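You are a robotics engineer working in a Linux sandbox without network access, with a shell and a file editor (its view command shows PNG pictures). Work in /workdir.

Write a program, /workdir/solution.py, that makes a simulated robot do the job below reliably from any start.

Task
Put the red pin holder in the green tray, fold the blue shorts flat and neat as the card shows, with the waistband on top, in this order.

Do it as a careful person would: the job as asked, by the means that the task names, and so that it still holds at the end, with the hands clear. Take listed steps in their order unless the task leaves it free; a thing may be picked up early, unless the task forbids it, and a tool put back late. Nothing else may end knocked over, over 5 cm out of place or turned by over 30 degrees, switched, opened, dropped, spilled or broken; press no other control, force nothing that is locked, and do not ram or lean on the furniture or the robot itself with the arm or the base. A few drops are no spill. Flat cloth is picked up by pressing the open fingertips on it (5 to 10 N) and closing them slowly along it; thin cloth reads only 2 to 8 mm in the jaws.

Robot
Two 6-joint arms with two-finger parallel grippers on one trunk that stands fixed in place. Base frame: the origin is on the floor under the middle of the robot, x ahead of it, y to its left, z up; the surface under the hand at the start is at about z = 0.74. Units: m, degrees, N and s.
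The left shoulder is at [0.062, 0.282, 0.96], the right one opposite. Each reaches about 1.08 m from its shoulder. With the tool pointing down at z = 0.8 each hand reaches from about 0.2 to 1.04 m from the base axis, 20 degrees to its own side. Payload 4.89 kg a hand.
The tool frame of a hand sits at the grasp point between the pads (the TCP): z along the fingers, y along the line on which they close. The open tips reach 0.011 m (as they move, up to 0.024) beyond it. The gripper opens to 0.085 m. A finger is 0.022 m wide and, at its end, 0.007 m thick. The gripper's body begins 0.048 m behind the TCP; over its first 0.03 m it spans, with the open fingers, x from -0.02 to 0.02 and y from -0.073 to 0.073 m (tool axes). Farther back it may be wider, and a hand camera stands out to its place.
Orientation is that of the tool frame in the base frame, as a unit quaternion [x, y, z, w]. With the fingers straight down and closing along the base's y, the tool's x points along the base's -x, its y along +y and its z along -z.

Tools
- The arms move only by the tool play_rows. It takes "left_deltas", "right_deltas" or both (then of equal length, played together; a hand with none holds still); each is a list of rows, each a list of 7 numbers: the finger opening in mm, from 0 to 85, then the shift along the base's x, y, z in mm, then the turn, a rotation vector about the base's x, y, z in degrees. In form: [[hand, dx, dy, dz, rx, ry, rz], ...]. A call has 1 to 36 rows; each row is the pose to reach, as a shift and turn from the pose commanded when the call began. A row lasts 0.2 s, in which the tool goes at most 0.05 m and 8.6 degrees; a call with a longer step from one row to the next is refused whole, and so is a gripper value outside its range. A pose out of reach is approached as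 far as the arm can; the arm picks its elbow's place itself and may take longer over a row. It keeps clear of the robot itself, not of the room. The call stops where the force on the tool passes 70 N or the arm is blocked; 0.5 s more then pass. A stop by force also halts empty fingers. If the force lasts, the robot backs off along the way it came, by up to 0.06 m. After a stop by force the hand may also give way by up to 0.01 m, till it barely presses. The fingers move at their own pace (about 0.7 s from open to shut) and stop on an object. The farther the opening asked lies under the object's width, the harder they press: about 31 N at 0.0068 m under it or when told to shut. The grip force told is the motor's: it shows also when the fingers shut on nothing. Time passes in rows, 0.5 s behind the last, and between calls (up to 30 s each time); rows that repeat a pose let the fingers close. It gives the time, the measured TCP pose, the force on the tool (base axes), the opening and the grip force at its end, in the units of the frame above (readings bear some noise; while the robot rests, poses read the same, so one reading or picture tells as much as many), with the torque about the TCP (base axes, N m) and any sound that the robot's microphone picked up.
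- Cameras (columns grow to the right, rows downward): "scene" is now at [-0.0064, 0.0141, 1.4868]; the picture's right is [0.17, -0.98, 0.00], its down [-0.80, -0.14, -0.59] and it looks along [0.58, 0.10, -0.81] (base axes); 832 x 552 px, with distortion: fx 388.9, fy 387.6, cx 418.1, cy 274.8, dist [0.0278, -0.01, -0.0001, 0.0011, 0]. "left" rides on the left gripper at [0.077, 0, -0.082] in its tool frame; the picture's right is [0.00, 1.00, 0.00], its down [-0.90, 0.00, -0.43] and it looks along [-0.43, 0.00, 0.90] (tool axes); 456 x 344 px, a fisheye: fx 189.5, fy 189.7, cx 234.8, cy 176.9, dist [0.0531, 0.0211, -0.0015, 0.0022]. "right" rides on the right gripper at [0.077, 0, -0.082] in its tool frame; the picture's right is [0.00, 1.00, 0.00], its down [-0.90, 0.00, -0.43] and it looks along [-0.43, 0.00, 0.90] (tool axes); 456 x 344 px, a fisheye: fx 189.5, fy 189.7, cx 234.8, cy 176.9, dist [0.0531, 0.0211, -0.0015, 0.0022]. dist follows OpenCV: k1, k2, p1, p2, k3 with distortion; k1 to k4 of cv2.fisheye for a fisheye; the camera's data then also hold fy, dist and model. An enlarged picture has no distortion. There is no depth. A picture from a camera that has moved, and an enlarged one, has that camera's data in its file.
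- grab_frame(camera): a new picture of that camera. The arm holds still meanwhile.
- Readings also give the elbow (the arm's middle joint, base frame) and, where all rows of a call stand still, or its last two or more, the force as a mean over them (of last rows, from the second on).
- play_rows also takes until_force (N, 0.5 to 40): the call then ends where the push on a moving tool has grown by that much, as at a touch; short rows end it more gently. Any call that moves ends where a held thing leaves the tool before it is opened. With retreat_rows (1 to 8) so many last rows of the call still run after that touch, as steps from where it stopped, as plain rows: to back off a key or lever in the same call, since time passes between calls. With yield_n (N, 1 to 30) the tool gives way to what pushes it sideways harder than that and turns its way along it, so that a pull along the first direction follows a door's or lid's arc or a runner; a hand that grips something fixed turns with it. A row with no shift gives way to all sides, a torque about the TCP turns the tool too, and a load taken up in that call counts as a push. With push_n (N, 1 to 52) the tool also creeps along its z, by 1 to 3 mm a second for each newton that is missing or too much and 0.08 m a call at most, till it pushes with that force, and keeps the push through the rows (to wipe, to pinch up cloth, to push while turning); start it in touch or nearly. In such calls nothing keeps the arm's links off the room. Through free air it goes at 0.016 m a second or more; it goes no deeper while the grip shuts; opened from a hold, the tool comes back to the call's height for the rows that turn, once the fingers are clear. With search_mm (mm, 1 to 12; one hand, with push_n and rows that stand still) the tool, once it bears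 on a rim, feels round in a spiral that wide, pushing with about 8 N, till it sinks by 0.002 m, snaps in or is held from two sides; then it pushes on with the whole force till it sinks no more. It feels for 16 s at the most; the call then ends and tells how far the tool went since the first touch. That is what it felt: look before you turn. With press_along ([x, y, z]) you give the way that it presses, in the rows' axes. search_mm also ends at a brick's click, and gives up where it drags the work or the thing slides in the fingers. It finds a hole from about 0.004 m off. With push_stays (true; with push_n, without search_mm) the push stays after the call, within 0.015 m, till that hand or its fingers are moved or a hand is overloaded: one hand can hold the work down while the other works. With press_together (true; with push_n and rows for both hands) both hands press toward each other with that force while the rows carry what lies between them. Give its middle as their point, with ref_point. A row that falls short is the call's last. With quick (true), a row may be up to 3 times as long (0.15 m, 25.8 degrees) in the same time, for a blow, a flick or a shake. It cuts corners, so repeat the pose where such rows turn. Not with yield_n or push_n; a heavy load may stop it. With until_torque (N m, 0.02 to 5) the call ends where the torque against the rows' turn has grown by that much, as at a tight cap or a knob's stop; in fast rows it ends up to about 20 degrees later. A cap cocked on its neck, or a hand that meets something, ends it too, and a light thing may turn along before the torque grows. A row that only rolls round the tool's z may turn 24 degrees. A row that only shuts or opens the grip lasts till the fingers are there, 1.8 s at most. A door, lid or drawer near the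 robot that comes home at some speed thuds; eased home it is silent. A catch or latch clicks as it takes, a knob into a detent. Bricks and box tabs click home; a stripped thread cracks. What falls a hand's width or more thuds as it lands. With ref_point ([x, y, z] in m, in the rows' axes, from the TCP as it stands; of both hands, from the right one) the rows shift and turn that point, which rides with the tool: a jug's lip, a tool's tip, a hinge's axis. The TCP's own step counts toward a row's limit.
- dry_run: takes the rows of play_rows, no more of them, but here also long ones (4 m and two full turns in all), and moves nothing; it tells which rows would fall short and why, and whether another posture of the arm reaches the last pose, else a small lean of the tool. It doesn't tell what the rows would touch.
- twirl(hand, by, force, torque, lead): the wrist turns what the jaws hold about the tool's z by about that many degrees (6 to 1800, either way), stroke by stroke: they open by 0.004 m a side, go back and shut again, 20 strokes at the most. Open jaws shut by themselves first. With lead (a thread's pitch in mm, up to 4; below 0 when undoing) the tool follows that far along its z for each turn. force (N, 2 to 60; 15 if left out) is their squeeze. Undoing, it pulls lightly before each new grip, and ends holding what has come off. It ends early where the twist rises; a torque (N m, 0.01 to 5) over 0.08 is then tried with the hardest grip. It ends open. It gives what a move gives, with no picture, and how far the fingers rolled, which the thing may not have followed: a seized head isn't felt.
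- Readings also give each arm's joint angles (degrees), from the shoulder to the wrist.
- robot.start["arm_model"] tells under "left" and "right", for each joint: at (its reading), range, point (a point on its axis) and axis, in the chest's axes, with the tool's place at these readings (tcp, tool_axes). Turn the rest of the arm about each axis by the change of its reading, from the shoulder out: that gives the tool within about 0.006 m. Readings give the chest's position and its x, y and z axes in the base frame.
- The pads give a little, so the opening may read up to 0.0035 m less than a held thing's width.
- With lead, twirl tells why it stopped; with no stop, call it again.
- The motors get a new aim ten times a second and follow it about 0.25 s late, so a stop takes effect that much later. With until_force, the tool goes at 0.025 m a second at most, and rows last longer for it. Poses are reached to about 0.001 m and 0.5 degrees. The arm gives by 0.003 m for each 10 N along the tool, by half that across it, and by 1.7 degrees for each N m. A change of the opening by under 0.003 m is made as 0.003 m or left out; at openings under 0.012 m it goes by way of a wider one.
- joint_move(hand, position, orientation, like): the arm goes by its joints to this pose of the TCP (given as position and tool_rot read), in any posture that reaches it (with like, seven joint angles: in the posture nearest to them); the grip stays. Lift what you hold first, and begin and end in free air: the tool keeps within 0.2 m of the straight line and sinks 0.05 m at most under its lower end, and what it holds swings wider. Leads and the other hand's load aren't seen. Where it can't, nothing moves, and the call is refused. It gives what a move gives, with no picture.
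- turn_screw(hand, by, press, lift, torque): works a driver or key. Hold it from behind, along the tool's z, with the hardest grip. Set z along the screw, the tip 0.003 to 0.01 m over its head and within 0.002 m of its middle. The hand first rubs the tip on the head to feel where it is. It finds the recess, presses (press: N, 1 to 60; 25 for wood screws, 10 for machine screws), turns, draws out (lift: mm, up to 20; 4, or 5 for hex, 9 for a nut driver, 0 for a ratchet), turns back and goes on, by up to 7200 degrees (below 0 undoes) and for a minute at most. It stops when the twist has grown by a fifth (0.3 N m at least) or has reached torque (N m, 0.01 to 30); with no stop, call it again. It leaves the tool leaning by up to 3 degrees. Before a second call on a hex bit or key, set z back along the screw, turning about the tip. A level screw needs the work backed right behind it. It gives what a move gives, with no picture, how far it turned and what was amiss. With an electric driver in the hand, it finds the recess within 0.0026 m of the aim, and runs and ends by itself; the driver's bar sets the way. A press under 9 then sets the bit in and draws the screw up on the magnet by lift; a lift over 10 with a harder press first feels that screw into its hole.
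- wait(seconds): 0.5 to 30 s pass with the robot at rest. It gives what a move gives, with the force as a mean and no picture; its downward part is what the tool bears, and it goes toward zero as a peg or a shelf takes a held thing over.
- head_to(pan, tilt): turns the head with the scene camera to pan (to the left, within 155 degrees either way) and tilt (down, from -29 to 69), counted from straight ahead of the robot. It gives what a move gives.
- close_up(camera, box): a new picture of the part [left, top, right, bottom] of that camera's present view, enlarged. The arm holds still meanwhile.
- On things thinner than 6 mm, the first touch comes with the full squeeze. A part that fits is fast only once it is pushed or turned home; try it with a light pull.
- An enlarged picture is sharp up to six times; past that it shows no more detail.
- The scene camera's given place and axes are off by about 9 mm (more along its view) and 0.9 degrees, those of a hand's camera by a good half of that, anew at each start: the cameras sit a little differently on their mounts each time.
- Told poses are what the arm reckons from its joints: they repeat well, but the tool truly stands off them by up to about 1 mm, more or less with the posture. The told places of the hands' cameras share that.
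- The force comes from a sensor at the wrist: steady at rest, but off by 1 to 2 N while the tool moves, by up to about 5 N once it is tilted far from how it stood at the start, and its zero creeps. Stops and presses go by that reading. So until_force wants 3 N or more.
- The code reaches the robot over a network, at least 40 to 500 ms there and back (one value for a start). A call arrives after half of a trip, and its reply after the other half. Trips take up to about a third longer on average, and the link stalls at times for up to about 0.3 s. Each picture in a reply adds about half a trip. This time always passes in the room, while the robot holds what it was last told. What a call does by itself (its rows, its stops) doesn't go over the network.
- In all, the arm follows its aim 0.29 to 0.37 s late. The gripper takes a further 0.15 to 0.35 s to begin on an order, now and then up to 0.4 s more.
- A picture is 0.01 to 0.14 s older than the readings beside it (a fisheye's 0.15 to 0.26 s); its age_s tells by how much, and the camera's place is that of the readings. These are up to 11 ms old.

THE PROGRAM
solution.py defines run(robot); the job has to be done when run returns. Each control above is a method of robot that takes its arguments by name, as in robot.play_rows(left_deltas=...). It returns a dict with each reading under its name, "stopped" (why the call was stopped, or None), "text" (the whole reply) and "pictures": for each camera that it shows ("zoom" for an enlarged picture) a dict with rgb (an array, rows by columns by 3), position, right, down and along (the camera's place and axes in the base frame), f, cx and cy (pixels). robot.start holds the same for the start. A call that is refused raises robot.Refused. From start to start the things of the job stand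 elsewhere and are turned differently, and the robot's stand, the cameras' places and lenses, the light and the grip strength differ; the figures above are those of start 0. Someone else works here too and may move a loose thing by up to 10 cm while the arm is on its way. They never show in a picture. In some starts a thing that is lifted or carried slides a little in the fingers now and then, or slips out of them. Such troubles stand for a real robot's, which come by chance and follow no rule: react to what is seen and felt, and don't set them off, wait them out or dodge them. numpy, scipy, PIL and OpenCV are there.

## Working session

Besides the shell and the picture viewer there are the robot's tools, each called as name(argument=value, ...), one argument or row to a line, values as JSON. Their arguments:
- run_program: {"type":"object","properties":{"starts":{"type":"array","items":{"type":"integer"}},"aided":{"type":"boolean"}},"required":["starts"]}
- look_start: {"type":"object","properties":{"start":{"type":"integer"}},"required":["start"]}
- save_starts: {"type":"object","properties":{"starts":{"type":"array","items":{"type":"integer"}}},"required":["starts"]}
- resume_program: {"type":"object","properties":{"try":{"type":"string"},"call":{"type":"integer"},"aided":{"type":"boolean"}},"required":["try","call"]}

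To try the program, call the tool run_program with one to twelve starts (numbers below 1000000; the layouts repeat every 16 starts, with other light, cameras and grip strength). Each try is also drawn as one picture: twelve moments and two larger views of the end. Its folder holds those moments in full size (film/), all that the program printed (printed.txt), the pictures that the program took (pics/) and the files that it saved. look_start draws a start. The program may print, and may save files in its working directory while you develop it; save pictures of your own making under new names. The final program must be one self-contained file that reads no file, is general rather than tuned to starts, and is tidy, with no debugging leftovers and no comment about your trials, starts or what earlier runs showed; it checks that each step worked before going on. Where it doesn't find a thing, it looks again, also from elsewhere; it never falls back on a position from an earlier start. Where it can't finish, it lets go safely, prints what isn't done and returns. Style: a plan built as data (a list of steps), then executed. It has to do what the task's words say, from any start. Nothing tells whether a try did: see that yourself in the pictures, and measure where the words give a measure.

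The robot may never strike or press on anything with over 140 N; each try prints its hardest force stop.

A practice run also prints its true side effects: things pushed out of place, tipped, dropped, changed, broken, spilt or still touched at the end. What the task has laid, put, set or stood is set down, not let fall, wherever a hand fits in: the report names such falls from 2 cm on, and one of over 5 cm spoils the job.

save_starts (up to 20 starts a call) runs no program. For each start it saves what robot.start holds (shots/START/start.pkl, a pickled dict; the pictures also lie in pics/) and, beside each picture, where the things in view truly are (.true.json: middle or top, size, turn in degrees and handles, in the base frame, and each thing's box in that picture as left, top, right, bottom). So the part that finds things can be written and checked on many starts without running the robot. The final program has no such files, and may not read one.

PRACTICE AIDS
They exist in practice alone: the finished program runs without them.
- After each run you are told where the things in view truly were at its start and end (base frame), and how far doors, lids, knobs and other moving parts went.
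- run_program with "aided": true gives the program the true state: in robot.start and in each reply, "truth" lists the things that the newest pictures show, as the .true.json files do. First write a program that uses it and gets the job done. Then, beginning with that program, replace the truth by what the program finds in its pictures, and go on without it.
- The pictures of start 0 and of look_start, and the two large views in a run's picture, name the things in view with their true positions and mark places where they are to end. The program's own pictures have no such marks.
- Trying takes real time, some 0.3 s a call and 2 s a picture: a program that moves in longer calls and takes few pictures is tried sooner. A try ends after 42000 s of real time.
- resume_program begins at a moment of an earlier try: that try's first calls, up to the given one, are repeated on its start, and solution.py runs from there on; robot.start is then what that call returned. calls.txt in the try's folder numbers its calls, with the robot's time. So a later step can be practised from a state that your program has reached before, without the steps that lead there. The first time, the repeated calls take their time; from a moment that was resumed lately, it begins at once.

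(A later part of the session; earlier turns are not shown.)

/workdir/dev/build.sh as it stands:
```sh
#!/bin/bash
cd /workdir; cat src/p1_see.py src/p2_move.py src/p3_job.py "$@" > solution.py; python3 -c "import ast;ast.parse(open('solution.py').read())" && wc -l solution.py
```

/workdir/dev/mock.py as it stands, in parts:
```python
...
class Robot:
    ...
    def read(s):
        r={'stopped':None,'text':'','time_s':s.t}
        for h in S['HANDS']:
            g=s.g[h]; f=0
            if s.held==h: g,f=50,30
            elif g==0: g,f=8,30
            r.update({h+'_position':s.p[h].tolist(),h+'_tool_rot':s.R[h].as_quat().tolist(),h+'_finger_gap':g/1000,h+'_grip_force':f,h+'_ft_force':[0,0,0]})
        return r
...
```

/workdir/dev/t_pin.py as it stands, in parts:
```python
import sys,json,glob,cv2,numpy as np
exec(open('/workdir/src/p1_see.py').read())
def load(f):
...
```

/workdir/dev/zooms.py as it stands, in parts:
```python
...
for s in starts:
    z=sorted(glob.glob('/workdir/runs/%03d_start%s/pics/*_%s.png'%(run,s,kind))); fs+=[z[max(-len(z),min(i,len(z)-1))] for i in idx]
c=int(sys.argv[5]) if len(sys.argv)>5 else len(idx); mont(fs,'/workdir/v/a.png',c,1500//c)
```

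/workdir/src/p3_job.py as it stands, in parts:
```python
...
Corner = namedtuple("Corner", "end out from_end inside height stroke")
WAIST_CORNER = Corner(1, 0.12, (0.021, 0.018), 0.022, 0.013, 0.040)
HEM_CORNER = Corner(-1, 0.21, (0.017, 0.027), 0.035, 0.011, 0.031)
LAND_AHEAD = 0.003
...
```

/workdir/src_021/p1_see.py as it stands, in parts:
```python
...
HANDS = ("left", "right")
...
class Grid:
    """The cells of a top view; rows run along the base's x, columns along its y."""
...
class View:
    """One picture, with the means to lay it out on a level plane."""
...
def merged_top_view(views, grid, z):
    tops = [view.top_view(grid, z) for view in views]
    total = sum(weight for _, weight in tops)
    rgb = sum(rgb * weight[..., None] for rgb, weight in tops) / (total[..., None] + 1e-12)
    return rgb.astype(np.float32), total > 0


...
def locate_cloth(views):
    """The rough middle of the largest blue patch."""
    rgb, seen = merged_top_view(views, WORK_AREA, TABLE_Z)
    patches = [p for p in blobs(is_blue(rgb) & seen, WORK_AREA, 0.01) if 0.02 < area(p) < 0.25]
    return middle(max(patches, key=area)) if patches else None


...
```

View /workdir/v/a.png

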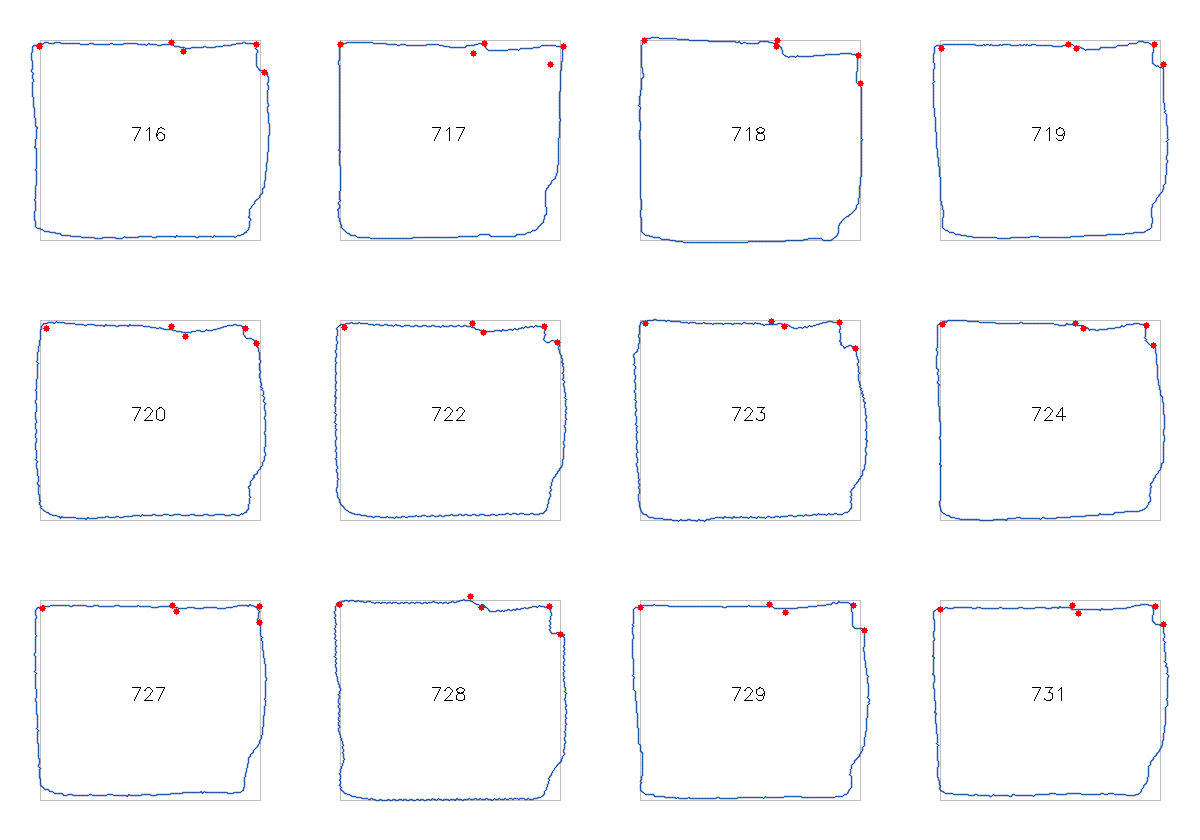

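```bash
cd /workdir; cat dev/drag.py; python3 dev/drag.py 021 023; sed -n '/== fold the/,/== press/p' runs/023_start718/log.txt | cut -c1-200
```

```text
import sys,glob,json,re,numpy as np
for d in sorted(sum([glob.glob('/workdir/runs/%s*'%p) for p in sys.argv[1:]],[])):
    try: S=[json.loads(l) for l in open(d+'/steps.jsonl')]
    except: continue
    g={s['step'][:4]:s for s in S}
    if 'pres' not in g: continue
    log=open(d+'/log.txt').read(); edge=float(re.search(r'edge ([\d.]+)',log).group(1))
    h=np.array(g['lay ']['outline']); f=np.array(g['pres']['outline']); a=np.radians(g['lay ']['angle']); u=np.array([np.cos(a),np.sin(a)])
    mid=((h@u).min()+(h@u).max())/2
    gaps=re.findall(r'fold_in_half>pinch>rub.*?g([\d.]+/\d+).*?g([\d.]+/\d+)',log)[-1]
    c=np.array(g['pres']['truth']['own_corners']); 
    print(d[-12:],'edge %.3f hem %.3f fold minx %.3f margin %+.0f  fold moved %+.0f  ang %+.1f -> %+.1f'%(edge,h[:,0].min(),f[:,0].min(),1000*(f[:,0].min()-edge),1000*(np.percentile(f@u,12)-mid),g['lay ']['angle'],g['pres']['angle']),gaps, 'hem-waist %s'%np.round(1000*(c[:2,:2]@u-(c[2:,:2]@u).mean())))
021_start700 edge 0.448 hem 0.451 fold minx 0.487 margin +39  fold moved -154  ang +0.1 -> -0.8 ('4.7/26', '9.5/23') hem-waist [ -1. -29.]
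021_start701 edge 0.448 hem 0.454 fold minx 0.476 margin +28  fold moved -160  ang +0.3 -> +7.1 ('8.5/35', '8.8/11') hem-waist [-7. 14.]
021_start702 edge 0.500 hem 0.510 fold minx 0.524 margin +24  fold moved -170  ang +1.2 -> -0.2 ('7.6/33', '9.1/40') hem-waist [  6. -10.]
021_start703 edge 0.498 hem 0.503 fold minx 0.539 margin +41  fold moved -150  ang +0.0 -> -0.3 ('9.6/29', '7.6/28') hem-waist [-16.  -3.]
021_start704 edge 0.348 hem 0.368 fold minx 0.401 margin +53  fold moved -153  ang -1.2 -> +0.0 ('9.6/24', '8.4/24') hem-waist [-4.  3.]
021_start705 edge 0.397 hem 0.404 fold minx 0.399 margin +2  fold moved -182  ang -3.6 -> -11.0 ('9.3/24', '10.5/22') hem-waist [ 15. -12.]
021_start707 edge 0.495 hem 0.503 fold minx 0.504 margin +9  fold moved -176  ang -0.4 -> -10.5 ('8.3/10', '8.8/28') hem-waist [ 20. -13.]
021_start708 edge 0.450 hem 0.450 fold minx 0.483 margin +33  fold moved -155  ang -2.5 -> +1.2 ('9.2/26', '8.4/30') hem-waist [-22.   8.]
021_start709 edge 0.545 hem 0.545 fold minx 0.549 margin +4  fold moved -178  ang -1.7 -> +9.1 ('10.0/30', '9.6/29') hem-waist [-7. 12.]
021_start710 edge 0.345 hem 0.345 fold minx 0.383 margin +38  fold moved -156  ang +7.6 -> +3.7 ('8.9/30', '8.9/30') hem-waist [ 10. -15.]
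021_start711 edge 0.547 hem 0.555 fold minx 0.544 margin -3  fold moved -189  ang -0.4 -> +7.0 ('7.0/25', '8.1/25') hem-waist [-9.  6.]
021_start714 edge 0.547 hem 0.558 fold minx 0.573 margin +25  fold moved -164  ang -0.2 -> -6.9 ('10.1/19', '10.8/20') hem-waist [14. -7.]
023_start716 edge 0.448 hem 0.452 fold minx 0.480 margin +33  fold moved -155  ang -1.5 -> -4.7 ('9.6/34', '8.8/35') hem-waist [  7. -21.]
023_start717 edge 0.448 hem 0.455 fold minx 0.477 margin +30  fold moved -165  ang -1.3 -> +0.3 ('7.6/16', '8.9/36') hem-waist [-14.   4.]
023_start718 edge 0.498 hem 0.507 fold minx 0.496 margin -1  fold moved -201  ang +3.8 -> -0.3 ('9.9/32', '8.4/28') hem-waist [ -7. -34.]
023_start719 edge 0.498 hem 0.496 fold minx 0.539 margin +41  fold moved -148  ang +1.8 -> +2.4 ('10.2/21', '9.6/21') hem-waist [  2. -19.]
023_start720 edge 0.348 hem 0.364 fold minx 0.384 margin +36  fold moved -161  ang -0.6 -> +6.8 ('8.3/34', '7.2/31') hem-waist [-2. 12.]
023_start722 edge 0.400 hem 0.427 fold minx 0.440 margin +40  fold moved -163  ang +2.4 -> +10.3 ('9.5/20', '9.5/19') hem-waist [-4. 11.]
023_start723 edge 0.498 hem 0.501 fold minx 0.499 margin +2  fold moved -182  ang -1.7 -> +8.6 ('8.1/34', '7.8/33') hem-waist [-10.  12.]
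023_start724 edge 0.448 hem 0.451 fold minx 0.473 margin +26  fold moved -164  ang -0.3 -> +2.9 ('11.2/16', '9.9/25') hem-waist [-15.   4.]
023_start727 edge 0.542 hem 0.540 fold minx 0.572 margin +30  fold moved -157  ang -2.0 -> +4.3 ('8.4/31', '7.3/39') hem-waist [-4. 11.]
023_start728 edge 0.348 hem 0.411 fold minx 0.406 margin +58  fold moved -180  ang -4.5 -> -14.2 ('8.7/29', '8.7/28') hem-waist [  7. -18.]
023_start729 edge 0.448 hem 0.455 fold minx 0.462 margin +14  fold moved -179  ang +1.2 -> -2.4 ('9.9/34', '8.0/37') hem-waist [  8. -17.]
023_start731 edge 0.397 hem 0.403 fold minx 0.427 margin +30  fold moved -162  ang -2.2 -> +4.4 ('8.0/28', '8.8/33') hem-waist [-5. 13.]
== fold the hems to the waist and turn the waistband up
fold_in_half>pinch>travel>move t=103.0 real 633 | l [0.6841, 0.2676, 0.8041] F[0.3, 0.4, -0.3] g68.5/0 | r [0.6899, 0.1078, 0.8033] F[0.2, -0.5, 0.4] g68.0/0 
    drift [0.008 0.   ]
fold_in_half>pinch>move t=105.3 real 654 | l [0.6841, 0.2678, 0.7688] F[-0.2, 0.4, 0.8] g68.5/0 | r [0.6902, 0.1076, 0.7691] F[0.4, 0.1, 0.7] g68.0/0 
    T [[0.503, 0.307, 0.743], [0.511, 0.296, 0.753], [0.867, 0.229, 0.766], [0.866, 0.237, 0.746]] neck [0.878, 0.103, 0.758] top 0.769
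fold_in_half>pinch>rub t=110.2 real 819 | l [0.6853, 0.2669, 0.7683] F[-1.8, -0.4, 7.5] g9.9/32 | r [0.6926, 0.1087, 0.7691] F[-1.2, 1.2, 7.1] g8.4/28 
    T [[0.528, 0.302, 0.744], [0.54, 0.292, 0.758], [0.843, 0.221, 0.769], [0.851, 0.227, 0.747]] neck [0.851, 0.095, 0.762] top 0.782
fold_in_half>carry_cloth>move t=113.7 real 942 | l [0.8044, 0.2719, 0.9471] F[0.6, -2.2, -0.3] g7.6/25 | r [0.8103, 0.1111, 0.9466] F[-1.1, 1.1, -0.2] g8.0/27 
    T [[0.854, 0.304, 0.767], [0.828, 0.31, 0.785], [0.87, 0.225, 0.783], [0.848, 0.22, 0.763]] neck [0.885, 0.109, 0.781] top 0.952
fold_in_half>carry_cloth>move t=117.6 real 1057 | l [0.5635, 0.2636, 0.7763] F[1.3, -0.9, 2.0] g7.6/24 | r [0.5694, 0.1035, 0.7764] F[0.6, 0.0, 1.6] g8.0/27 
    T [[0.732, 0.298, 0.75], [0.703, 0.3, 0.742], [0.736, 0.213, 0.776], [0.744, 0.217, 0.751]] neck [0.74, 0.087, 0.768] top 0.782
fold_in_half>move t=120.5 real 1131 | l [0.5035, 0.2601, 0.8293] F[1.4, 1.5, 0.3] g19.6/0 | r [0.51, 0.0997, 0.8289] F[-0.5, -1.9, 0.5] g20.0/0 
    T [[0.684, 0.297, 0.749], [0.655, 0.299, 0.742], [0.69, 0.211, 0.773], [0.697, 0.216, 0.749]] neck [0.696, 0.084, 0.762] top 0.776
fold_in_half>measure_shorts>look_down_on>travel>move t=122.2 real 1136 | l [0.6315, 0.2777, 0.9317] F[-0.4, -0.3, 0.0] g85.3/0 | r [0.6424, 0.1186, 0.9309] F[-0.5, 0.3, -0.8] g85.3/0 
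    seen: middle [0.597 0.191] angle -1.0 width 0.222 length 0.207 area 0.0422
    state: hem [0.502 0.07 ] -0.3 edge 0.49750000000000005 pin PinHolder(middle=array([0.82123114, 0.41119342]), top=array([0., 0.])) true [0.82, 0.41, 0.762] tray [0.81875002 0.41249999] true [0.816,
== press the shorts flat, to the card's size
```

```bash
cd /workdir
sed -i 's/(0.021, 0.018), 0.022, 0.013, 0.040)/(0.021, 0.018), 0.023, 0.013, 0.041)/; s/(0.017, 0.027), 0.035, 0.011, 0.031)/(0.017, 0.027), 0.041, 0.011, 0.034)/' src/p3_job.py
dev/build.sh; awk 'length>120{print FILENAME":"FNR": "length}' solution.py
python3 - <<'EOF'
import ast,re,collections
src=open('/workdir/solution.py').read(); t=ast.parse(src)
names=collections.Counter(re.findall(r'[A-Za-z_]\w*',src))
for n in ast.walk(t):
    if isinstance(n,(ast.FunctionDef,ast.ClassDef)) and names[n.name]<2: print('unused',n.name)
    if isinstance(n,ast.Name) and isinstance(n.ctx,ast.Store) and names[n.id]<2: print('unused var',n.id)
    if isinstance(n,ast.alias) and names[(n.asname or n.name)]<2: print('unused import',n.name)
for f in ast.walk(t):
    if isinstance(f,ast.FunctionDef):
        st={n.id for n in ast.walk(f) if isinstance(n,ast.Name) and isinstance(n.ctx,ast.Store)}|{a.arg for a in f.args.args}
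        ld={n.id for n in ast.walk(f) if isinstance(n,ast.Name) and isinstance(n.ctx,ast.Load)}
        u=st-ld-{'_','self'}
        if u: print(f.name,u)
EOF
grep -n -i "truth\|open(\|debug\|start [0-9]\|run [0-9]\|trial\|earlier" solution.py; grep -n "RIDGE_SHORT =\|_CORNER =" solution.py
```

```text
1113 solution.py
883:WAIST_CORNER = Corner(1, 0.12, (0.021, 0.018), 0.023, 0.013, 0.041)
884:HEM_CORNER = Corner(-1, 0.21, (0.017, 0.027), 0.041, 0.011, 0.034)
1007:RIDGE_SHORT = 0.008             # keeps the hems from showing beyond the waistband
```

run_program(
  starts=[1008,1009,1010,1011,1012,1013,1014,1015,1016,1017,1018,1019],
  aided=false,
)

```text
start 1008: the program ran to its end; ended at 137 s after 56 calls; force stops 0; side effects: none; picture: runs/024_start1008/film.png
truly, at the start (base frame, m): red pin holder middle [0.605, -0.266, 0.758], turned -45.0 degrees; green tray top [0.486, 0.463, 0.744], turned -79.0 degrees; blue shorts middle [0.547, 0.08, 0.743], its own corners (two of the hem, then the upper outer ends) [[0.366, 0.32, 0.748], [0.365, -0.16, 0.748], [0.729, -0.068, 0.748], [0.729, 0.224, 0.752]], the middle of its top edge [0.73, 0.08, 0.742], 100% lying open; green tray middle [0.486, 0.463, 0.752], turned -79.0 degrees; folding card middle [0.881, 0.085, 0.873], turned -89.0 degrees; tissue paper pack middle [0.935, 0.51, 0.752], turned -92.0 degrees
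truly, at the end (base frame, m): red pin holder middle [0.489, 0.465, 0.762], turned -45.0 degrees; green tray top [0.486, 0.463, 0.744], turned -79.0 degrees; blue shorts middle [0.504, -0.033, 0.749], its own corners (two of the hem, then the upper outer ends) [[0.575, -0.157, 0.744], [0.596, -0.153, 0.755], [0.601, -0.073, 0.748], [0.592, -0.075, 0.761]], the middle of its top edge [0.597, 0.064, 0.754], 31% lying open; green tray middle [0.486, 0.463, 0.752], turned -79.0 degrees
Done: the folded shorts are 0.228 m wide and 0.194 m long.

start 1009: the program ran to its end; ended at 144 s after 56 calls; force stops 0; side effects: none; picture: runs/024_start1009/film.png
truly, at the start (base frame, m): red pin holder middle [0.81, -0.385, 0.758], turned 114.0 degrees; green tray top [0.689, 0.296, 0.744], turned -57.0 degrees; blue shorts middle [0.584, -0.073, 0.743], its own corners (two of the hem, then the upper outer ends) [[0.414, 0.175, 0.748], [0.392, -0.304, 0.748], [0.759, -0.229, 0.748], [0.773, 0.063, 0.752]], the middle of its top edge [0.767, -0.082, 0.742], 100% lying open; green tray middle [0.689, 0.296, 0.752], turned -57.0 degrees; folding card middle [0.936, -0.073, 0.873], turned -84.0 degrees
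truly, at the end (base frame, m): red pin holder middle [0.696, 0.3, 0.762], turned 113.0 degrees; green tray top [0.689, 0.296, 0.744], turned -57.0 degrees; blue shorts middle [0.52, 0.026, 0.749], its own corners (two of the hem, then the upper outer ends) [[0.643, 0.132, 0.746], [0.612, 0.129, 0.741], [0.616, 0.039, 0.764], [0.625, 0.047, 0.75]], the middle of its top edge [0.584, -0.095, 0.746], 32% lying open
Done: the folded shorts are 0.234 m wide and 0.195 m long.

start 1010: the program ran to its end; ended at 167 s after 74 calls; force stops 0; side effects: none; picture: runs/024_start1010/film.png
truly, at the start (base frame, m): red pin holder middle [0.71, -0.298, 0.758], turned 135.0 degrees; green tray top [0.666, 0.484, 0.744], turned -55.0 degrees; blue shorts middle [0.678, 0.059, 0.743], its own corners (two of the hem, then the upper outer ends) [[0.492, 0.295, 0.748], [0.502, -0.185, 0.748], [0.864, -0.085, 0.748], [0.857, 0.207, 0.752]], the middle of its top edge [0.861, 0.063, 0.742], 100% lying open; green tray middle [0.666, 0.484, 0.752], turned -55.0 degrees
truly, at the end (base frame, m): red pin holder middle [0.669, 0.487, 0.762], turned 136.0 degrees; green tray top [0.666, 0.484, 0.744], turned -55.0 degrees; blue shorts middle [0.508, -0.045, 0.749], its own corners (two of the hem, then the upper outer ends) [[0.599, -0.152, 0.747], [0.618, -0.138, 0.755], [0.611, -0.067, 0.746], [0.604, -0.079, 0.758]], the middle of its top edge [0.59, 0.06, 0.758], 31% lying open; green tray middle [0.666, 0.484, 0.752], turned -55.0 degrees
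Done: the folded shorts are 0.225 m wide and 0.202 m long.

start 1011: the program ran to its end; ended at 193 s after 86 calls; force stops 0; side effects: none; picture: runs/024_start1011/film.png
truly, at the start (base frame, m): red pin holder middle [0.834, -0.552, 0.758], turned -67.0 degrees; green tray top [0.759, 0.307, 0.744], turned -115.0 degrees; blue shorts middle [0.737, -0.089, 0.743], its own corners (two of the hem, then the upper outer ends) [[0.569, 0.16, 0.748], [0.543, -0.318, 0.748], [0.91, -0.245, 0.753], [0.924, 0.045, 0.758]], the middle of its top edge [0.918, -0.099, 0.749], 100% lying open; green tray middle [0.759, 0.307, 0.752], turned -115.0 degrees
truly, at the end (base frame, m): red pin holder middle [0.761, 0.307, 0.762], turned -65.0 degrees; green tray top [0.759, 0.307, 0.744], turned -115.0 degrees; blue shorts middle [0.606, -0.181, 0.749], its own corners (two of the hem, then the upper outer ends) [[0.696, -0.291, 0.746], [0.713, -0.279, 0.758], [0.708, -0.206, 0.747], [0.704, -0.213, 0.759]], the middle of its top edge [0.691, -0.078, 0.758], 31% lying open
put the pin holder in the tray: the fingers missed the pin holder
Done: the folded shorts are 0.228 m wide and 0.200 m long.

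start 1012: the program ran to its end; ended at 152 s after 62 calls; force stops 0; side effects: none; picture: runs/024_start1012/film.png
truly, at the start (base frame, m): red pin holder middle [0.735, -0.261, 0.758], turned -48.0 degrees; green tray top [0.76, 0.371, 0.744], turned -115.0 degrees; blue shorts middle [0.701, 0.002, 0.743], its own corners (two of the hem, then the upper outer ends) [[0.578, 0.276, 0.748], [0.471, -0.192, 0.748], [0.846, -0.182, 0.748], [0.911, 0.103, 0.751]], the middle of its top edge [0.88, -0.038, 0.742], 100% lying open; green tray middle [0.76, 0.371, 0.752], turned -115.0 degrees
truly, at the end (base frame, m): red pin holder middle [0.765, 0.368, 0.762], turned -48.0 degrees; green tray top [0.76, 0.371, 0.744], turned -115.0 degrees; blue shorts middle [0.581, -0.052, 0.749], its own corners (two of the hem, then the upper outer ends) [[0.662, -0.169, 0.743], [0.686, -0.162, 0.749], [0.678, -0.081, 0.748], [0.673, -0.083, 0.761]], the middle of its top edge [0.666, 0.05, 0.756], 31% lying open
Done: the folded shorts are 0.232 m wide and 0.194 m long.

start 1013: the program ran to its end; ended at 173 s after 74 calls; force stops 0; side effects: none; picture: runs/024_start1013/film.png
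truly, at the start (base frame, m): red pin holder middle [0.879, -0.487, 0.758], turned -41.0 degrees; green tray top [0.83, 0.261, 0.744], turned -107.0 degrees; blue shorts middle [0.77, -0.152, 0.743], its own corners (two of the hem, then the upper outer ends) [[0.572, 0.074, 0.748], [0.607, -0.405, 0.748], [0.963, -0.286, 0.748], [0.941, 0.005, 0.752]], the middle of its top edge [0.953, -0.139, 0.742], 100% lying open; green tray middle [0.83, 0.261, 0.752], turned -107.0 degrees
truly, at the end (base frame, m): red pin holder middle [0.833, 0.263, 0.762], turned -41.0 degrees; green tray top [0.83, 0.261, 0.744], turned -107.0 degrees; blue shorts middle [0.636, -0.155, 0.749], its own corners (two of the hem, then the upper outer ends) [[0.703, -0.258, 0.741], [0.737, -0.262, 0.747], [0.737, -0.193, 0.747], [0.73, -0.194, 0.76]], the middle of its top edge [0.734, -0.06, 0.755], 31% lying open
Done: the folded shorts are 0.224 m wide and 0.203 m long.

start 1014: the program ran to its end; ended at 155 s after 68 calls; force stops 0; side effects: none; picture: runs/024_start1014/film.png
truly, at the start (base frame, m): red pin holder middle [0.709, -0.415, 0.758], turned 62.0 degrees; green tray top [0.629, 0.328, 0.744], turned -98.0 degrees; blue shorts middle [0.548, -0.04, 0.743], its own corners (two of the hem, then the upper outer ends) [[0.342, 0.179, 0.748], [0.394, -0.298, 0.748], [0.746, -0.167, 0.748], [0.713, 0.123, 0.752]], the middle of its top edge [0.73, -0.02, 0.742], 100% lying open; green tray middle [0.629, 0.328, 0.752], turned -98.0 degrees; paper bag pack middle [0.935, -0.46, 0.755], turned -88.0 degrees; folding card middle [0.917, -0.087, 0.873], turned -81.0 degrees
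truly, at the end (base frame, m): red pin holder middle [0.632, 0.326, 0.762], turned 66.0 degrees; green tray top [0.629, 0.328, 0.744], turned -98.0 degrees; blue shorts middle [0.483, 0.063, 0.749], its own corners (two of the hem, then the upper outer ends) [[0.574, 0.185, 0.757], [0.55, 0.19, 0.744], [0.57, 0.108, 0.764], [0.578, 0.1, 0.749]], the middle of its top edge [0.578, -0.036, 0.756], 31% lying open
Done: the folded shorts are 0.234 m wide and 0.196 m long.

start 1015: the program ran to its end; ended at 185 s after 86 calls; force stops 0; side effects: none; picture: runs/024_start1015/film.png
truly, at the start (base frame, m): red pin holder middle [0.914, -0.33, 0.758], turned 86.0 degrees; green tray top [0.772, 0.423, 0.744], turned -61.0 degrees; blue shorts middle [0.736, -0.026, 0.743], its own corners (two of the hem, then the upper outer ends) [[0.564, 0.221, 0.748], [0.546, -0.259, 0.748], [0.913, -0.18, 0.748], [0.923, 0.112, 0.752]], the middle of its top edge [0.919, -0.033, 0.742], 100% lying open; green tray middle [0.772, 0.423, 0.752], turned -61.0 degrees
truly, at the end (base frame, m): red pin holder middle [0.776, 0.427, 0.762], turned 88.0 degrees; green tray top [0.772, 0.423, 0.744], turned -61.0 degrees; blue shorts middle [0.64, -0.144, 0.749], its own corners (two of the hem, then the upper outer ends) [[0.715, -0.248, 0.741], [0.737, -0.263, 0.744], [0.74, -0.178, 0.746], [0.733, -0.179, 0.761]], the middle of its top edge [0.73, -0.041, 0.755], 30% lying open
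put the pin holder in the tray: the fingers missed the pin holder
Done: the folded shorts are 0.225 m wide and 0.201 m long.

start 1016: the program ran to its end; ended at 145 s after 56 calls; force stops 0; side effects: none; picture: runs/024_start1016/film.png
truly, at the start (base frame, m): red pin holder middle [0.69, -0.43, 0.758], turned -101.0 degrees; green tray top [0.524, 0.309, 0.744], turned -98.0 degrees; blue shorts middle [0.589, -0.093, 0.743], its own corners (two of the hem, then the upper outer ends) [[0.425, 0.159, 0.748], [0.392, -0.32, 0.748], [0.761, -0.253, 0.748], [0.781, 0.038, 0.752]], the middle of its top edge [0.772, -0.106, 0.742], 100% lying open; green tray middle [0.524, 0.309, 0.752], turned -98.0 degrees; folding card middle [0.891, -0.136, 0.873], turned -99.0 degrees
truly, at the end (base frame, m): red pin holder middle [0.531, 0.308, 0.762], turned -100.0 degrees; green tray top [0.524, 0.309, 0.744], turned -98.0 degrees; blue shorts middle [0.509, 0.023, 0.749], its own corners (two of the hem, then the upper outer ends) [[0.613, 0.133, 0.75], [0.585, 0.139, 0.743], [0.607, 0.049, 0.763], [0.617, 0.039, 0.746]], the middle of its top edge [0.589, -0.093, 0.754], 32% lying open
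Done: the folded shorts are 0.235 m wide and 0.199 m long.

start 1017: the program ran to its end; ended at 147 s after 62 calls; force stops 0; side effects: none; picture: runs/024_start1017/film.png
truly, at the start (base frame, m): red pin holder middle [0.812, -0.385, 0.758], turned -174.0 degrees; green tray top [0.618, 0.301, 0.744], turned -104.0 degrees; blue shorts middle [0.713, -0.059, 0.743], its own corners (two of the hem, then the upper outer ends) [[0.547, 0.192, 0.748], [0.518, -0.287, 0.748], [0.886, -0.217, 0.748], [0.904, 0.074, 0.751]], the middle of its top edge [0.896, -0.07, 0.742], 100% lying open; green tray middle [0.618, 0.301, 0.752], turned -104.0 degrees
truly, at the end (base frame, m): red pin holder middle [0.621, 0.302, 0.762], turned -173.0 degrees; green tray top [0.618, 0.301, 0.744], turned -104.0 degrees; blue shorts middle [0.577, 0.036, 0.749], its own corners (two of the hem, then the upper outer ends) [[0.679, 0.149, 0.745], [0.653, 0.138, 0.741], [0.672, 0.074, 0.764], [0.68, 0.079, 0.749]], the middle of its top edge [0.671, -0.066, 0.749], 31% lying open
Done: the folded shorts are 0.217 m wide and 0.203 m long.

start 1018: the program ran to its end; ended at 173 s after 74 calls; force stops 0; side effects: none; picture: runs/024_start1018/film.png
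truly, at the start (base frame, m): red pin holder middle [0.933, -0.275, 0.758], turned -171.0 degrees; green tray top [0.823, 0.359, 0.744], turned -81.0 degrees; blue shorts middle [0.823, -0.012, 0.743], its own corners (two of the hem, then the upper outer ends) [[0.642, 0.228, 0.748], [0.642, -0.252, 0.748], [1.006, -0.16, 0.748], [1.005, 0.132, 0.752]], the middle of its top edge [1.006, -0.012, 0.742], 100% lying open; green tray middle [0.823, 0.359, 0.752], turned -81.0 degrees
truly, at the end (base frame, m): red pin holder middle [0.828, 0.358, 0.762], turned -171.0 degrees; green tray top [0.823, 0.359, 0.744], turned -81.0 degrees; blue shorts middle [0.662, -0.156, 0.749], its own corners (two of the hem, then the upper outer ends) [[0.758, -0.26, 0.747], [0.767, -0.253, 0.76], [0.763, -0.179, 0.747], [0.756, -0.192, 0.762]], the middle of its top edge [0.747, -0.055, 0.76], 30% lying open
Done: the folded shorts are 0.226 m wide and 0.199 m long.

start 1019: the program ran to its end; ended at 187 s after 75 calls; force stops 0; side effects: none; picture: runs/024_start1019/film.png
truly, at the start (base frame, m): red pin holder middle [0.74, -0.312, 0.758], turned -28.0 degrees; green tray top [0.663, 0.395, 0.744], turned -53.0 degrees; blue shorts middle [0.638, 0.025, 0.743], its own corners (two of the hem, then the upper outer ends) [[0.432, 0.244, 0.748], [0.483, -0.233, 0.748], [0.835, -0.103, 0.748], [0.804, 0.188, 0.752]], the middle of its top edge [0.82, 0.044, 0.742], 100% lying open; green tray middle [0.663, 0.395, 0.752], turned -53.0 degrees; folding card middle [0.97, 0.047, 0.873], turned -88.0 degrees; tissue paper pack middle [0.985, 0.41, 0.752], turned -92.0 degrees
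truly, at the end (base frame, m): red pin holder middle [0.667, 0.396, 0.762], turned -21.0 degrees; green tray top [0.663, 0.395, 0.744], turned -53.0 degrees; blue shorts middle [0.547, -0.098, 0.749], its own corners (two of the hem, then the upper outer ends) [[0.629, -0.202, 0.742], [0.653, -0.203, 0.752], [0.647, -0.126, 0.748], [0.641, -0.122, 0.763]], the middle of its top edge [0.63, 0.009, 0.754], 31% lying open
Done: the folded shorts are 0.228 m wide and 0.193 m long.
```

```bash
cd /workdir; cp solution.py solution_024.py; cat src/p1_see.py src/p2_move.py src/p3_job.py | cmp - solution.py && echo same; ls runs/024_start1008 runs/024_start1008/film; ls runs/024_start1008/pics | tr '\n' ' '; cat dev/mont.py
```

```text
same
runs/024_start1008:
calls.txt
film
film.png
pics
printed.txt
solution.py

runs/024_start1008/film:
00_0s.png
01_13s.png
02_20s.png
03_33s.png
04_44s.png
05_56s.png
06_68s.png
07_82s.png
08_99s.png
09_112s.png
10_126s.png
11_137s.png
000_left.json 000_left.png 000_right.json 000_right.png 000_scene.json 000_scene.png 003_scene.json 003_scene.png 004_left.json 004_left.png 005_right.json 005_right.png 007_left.json 007_left.png 008_right.json 008_right.png 011_left.json 011_left.png 012_scene.json 012_scene.png 020_left.json 020_left.png 024_left.json 024_left.png 025_scene.json 025_scene.png 027_left.json 027_left.png 028_right.json 028_right.png 031_left.json 031_left.png 032_right.json 032_right.png 041_left.json 041_left.png 042_right.json 042_right.png 045_left.json 045_left.png 046_right.json 046_right.png 056_left.json 056_left.png 057_right.json 057_right.png 070_left.json 070_left.png 071_right.json 071_right.png import sys,glob,cv2,numpy as np
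def mont(files,out,cols=3,w=520):
    ims=[]
    for f in files:
        im=cv2.imread(f) if isinstance(f,str) else f
        h=int(w*0.72); s=min(w/im.shape[1],h/im.shape[0])
        im=cv2.resize(im,None,fx=s,fy=s,interpolation=cv2.INTER_AREA)
        c=np.zeros((h,w,3),np.uint8); c[:im.shape[0],:im.shape[1]]=im[:h,:w]
        if isinstance(f,str): cv2.putText(c,f.split('/')[-1][:-4],(4,16),0,.55,(0,255,255),2)
        ims.append(c)
    while len(ims)%cols: ims.append(np.zeros_like(ims[0]))
    cv2.imwrite(out,np.vstack([np.hstack(ims[i:i+cols]) for i in range(0,len(ims),cols)]))
if __name__=='__main__':
    d=sorted(glob.glob('/workdir/runs/%s*'%sys.argv[1]))[-1]
    fs=[f for f in sorted(glob.glob(d+'/pics/*.png')) if not f.split('/')[-1].startswith('000')]
    if len(sys.argv)>2: fs=eval('fs[%s]'%sys.argv[2])
    cols=int(sys.argv[3]) if len(sys.argv)>3 else 3
    print(d,len(fs)); mont(fs,'/workdir/v/a.png',cols,1440//cols)
```

```bash
cd /workdir; cat > dev/ends.py <<'EOF'
"""End states of unaided tries: top view from the last two hand pictures, with the card's rectangle."""
import sys,glob,json,numpy as np,cv2
exec(open('/workdir/src/p1_see.py').read())
def load(f):
    p=json.load(open(f[:-4]+'.json')); p['rgb']=cv2.imread(f)[...,::-1].copy(); return View(f[:-4].split('_')[-1],p,np.zeros(6))
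ims=[]
for d in sorted(glob.glob('/workdir/runs/%s*'%sys.argv[1])):
    vs=[load(sorted(glob.glob(d+'/pics/*_%s.png'%h))[-1]) for h in HANDS]
    c=locate_cloth(vs); g=Grid(c-.16,c+.16,.001); rgb,_=merged_top_view(vs,g,.752)
    im=np.clip(rgb*190,0,255).astype(np.uint8)[::-1,::-1,::-1].copy(); cv2.putText(im,d.split('start')[-1],(4,18),0,.6,(0,0,255),2); ims.append(im)
while len(ims)%4: ims.append(ims[0]*0)
cv2.imwrite('/workdir/v/a.png',np.vstack([np.hstack(ims[i:i+4]) for i in range(0,len(ims),4)]))
EOF
python3 dev/ends.py 024
```

```text
(no output)
```

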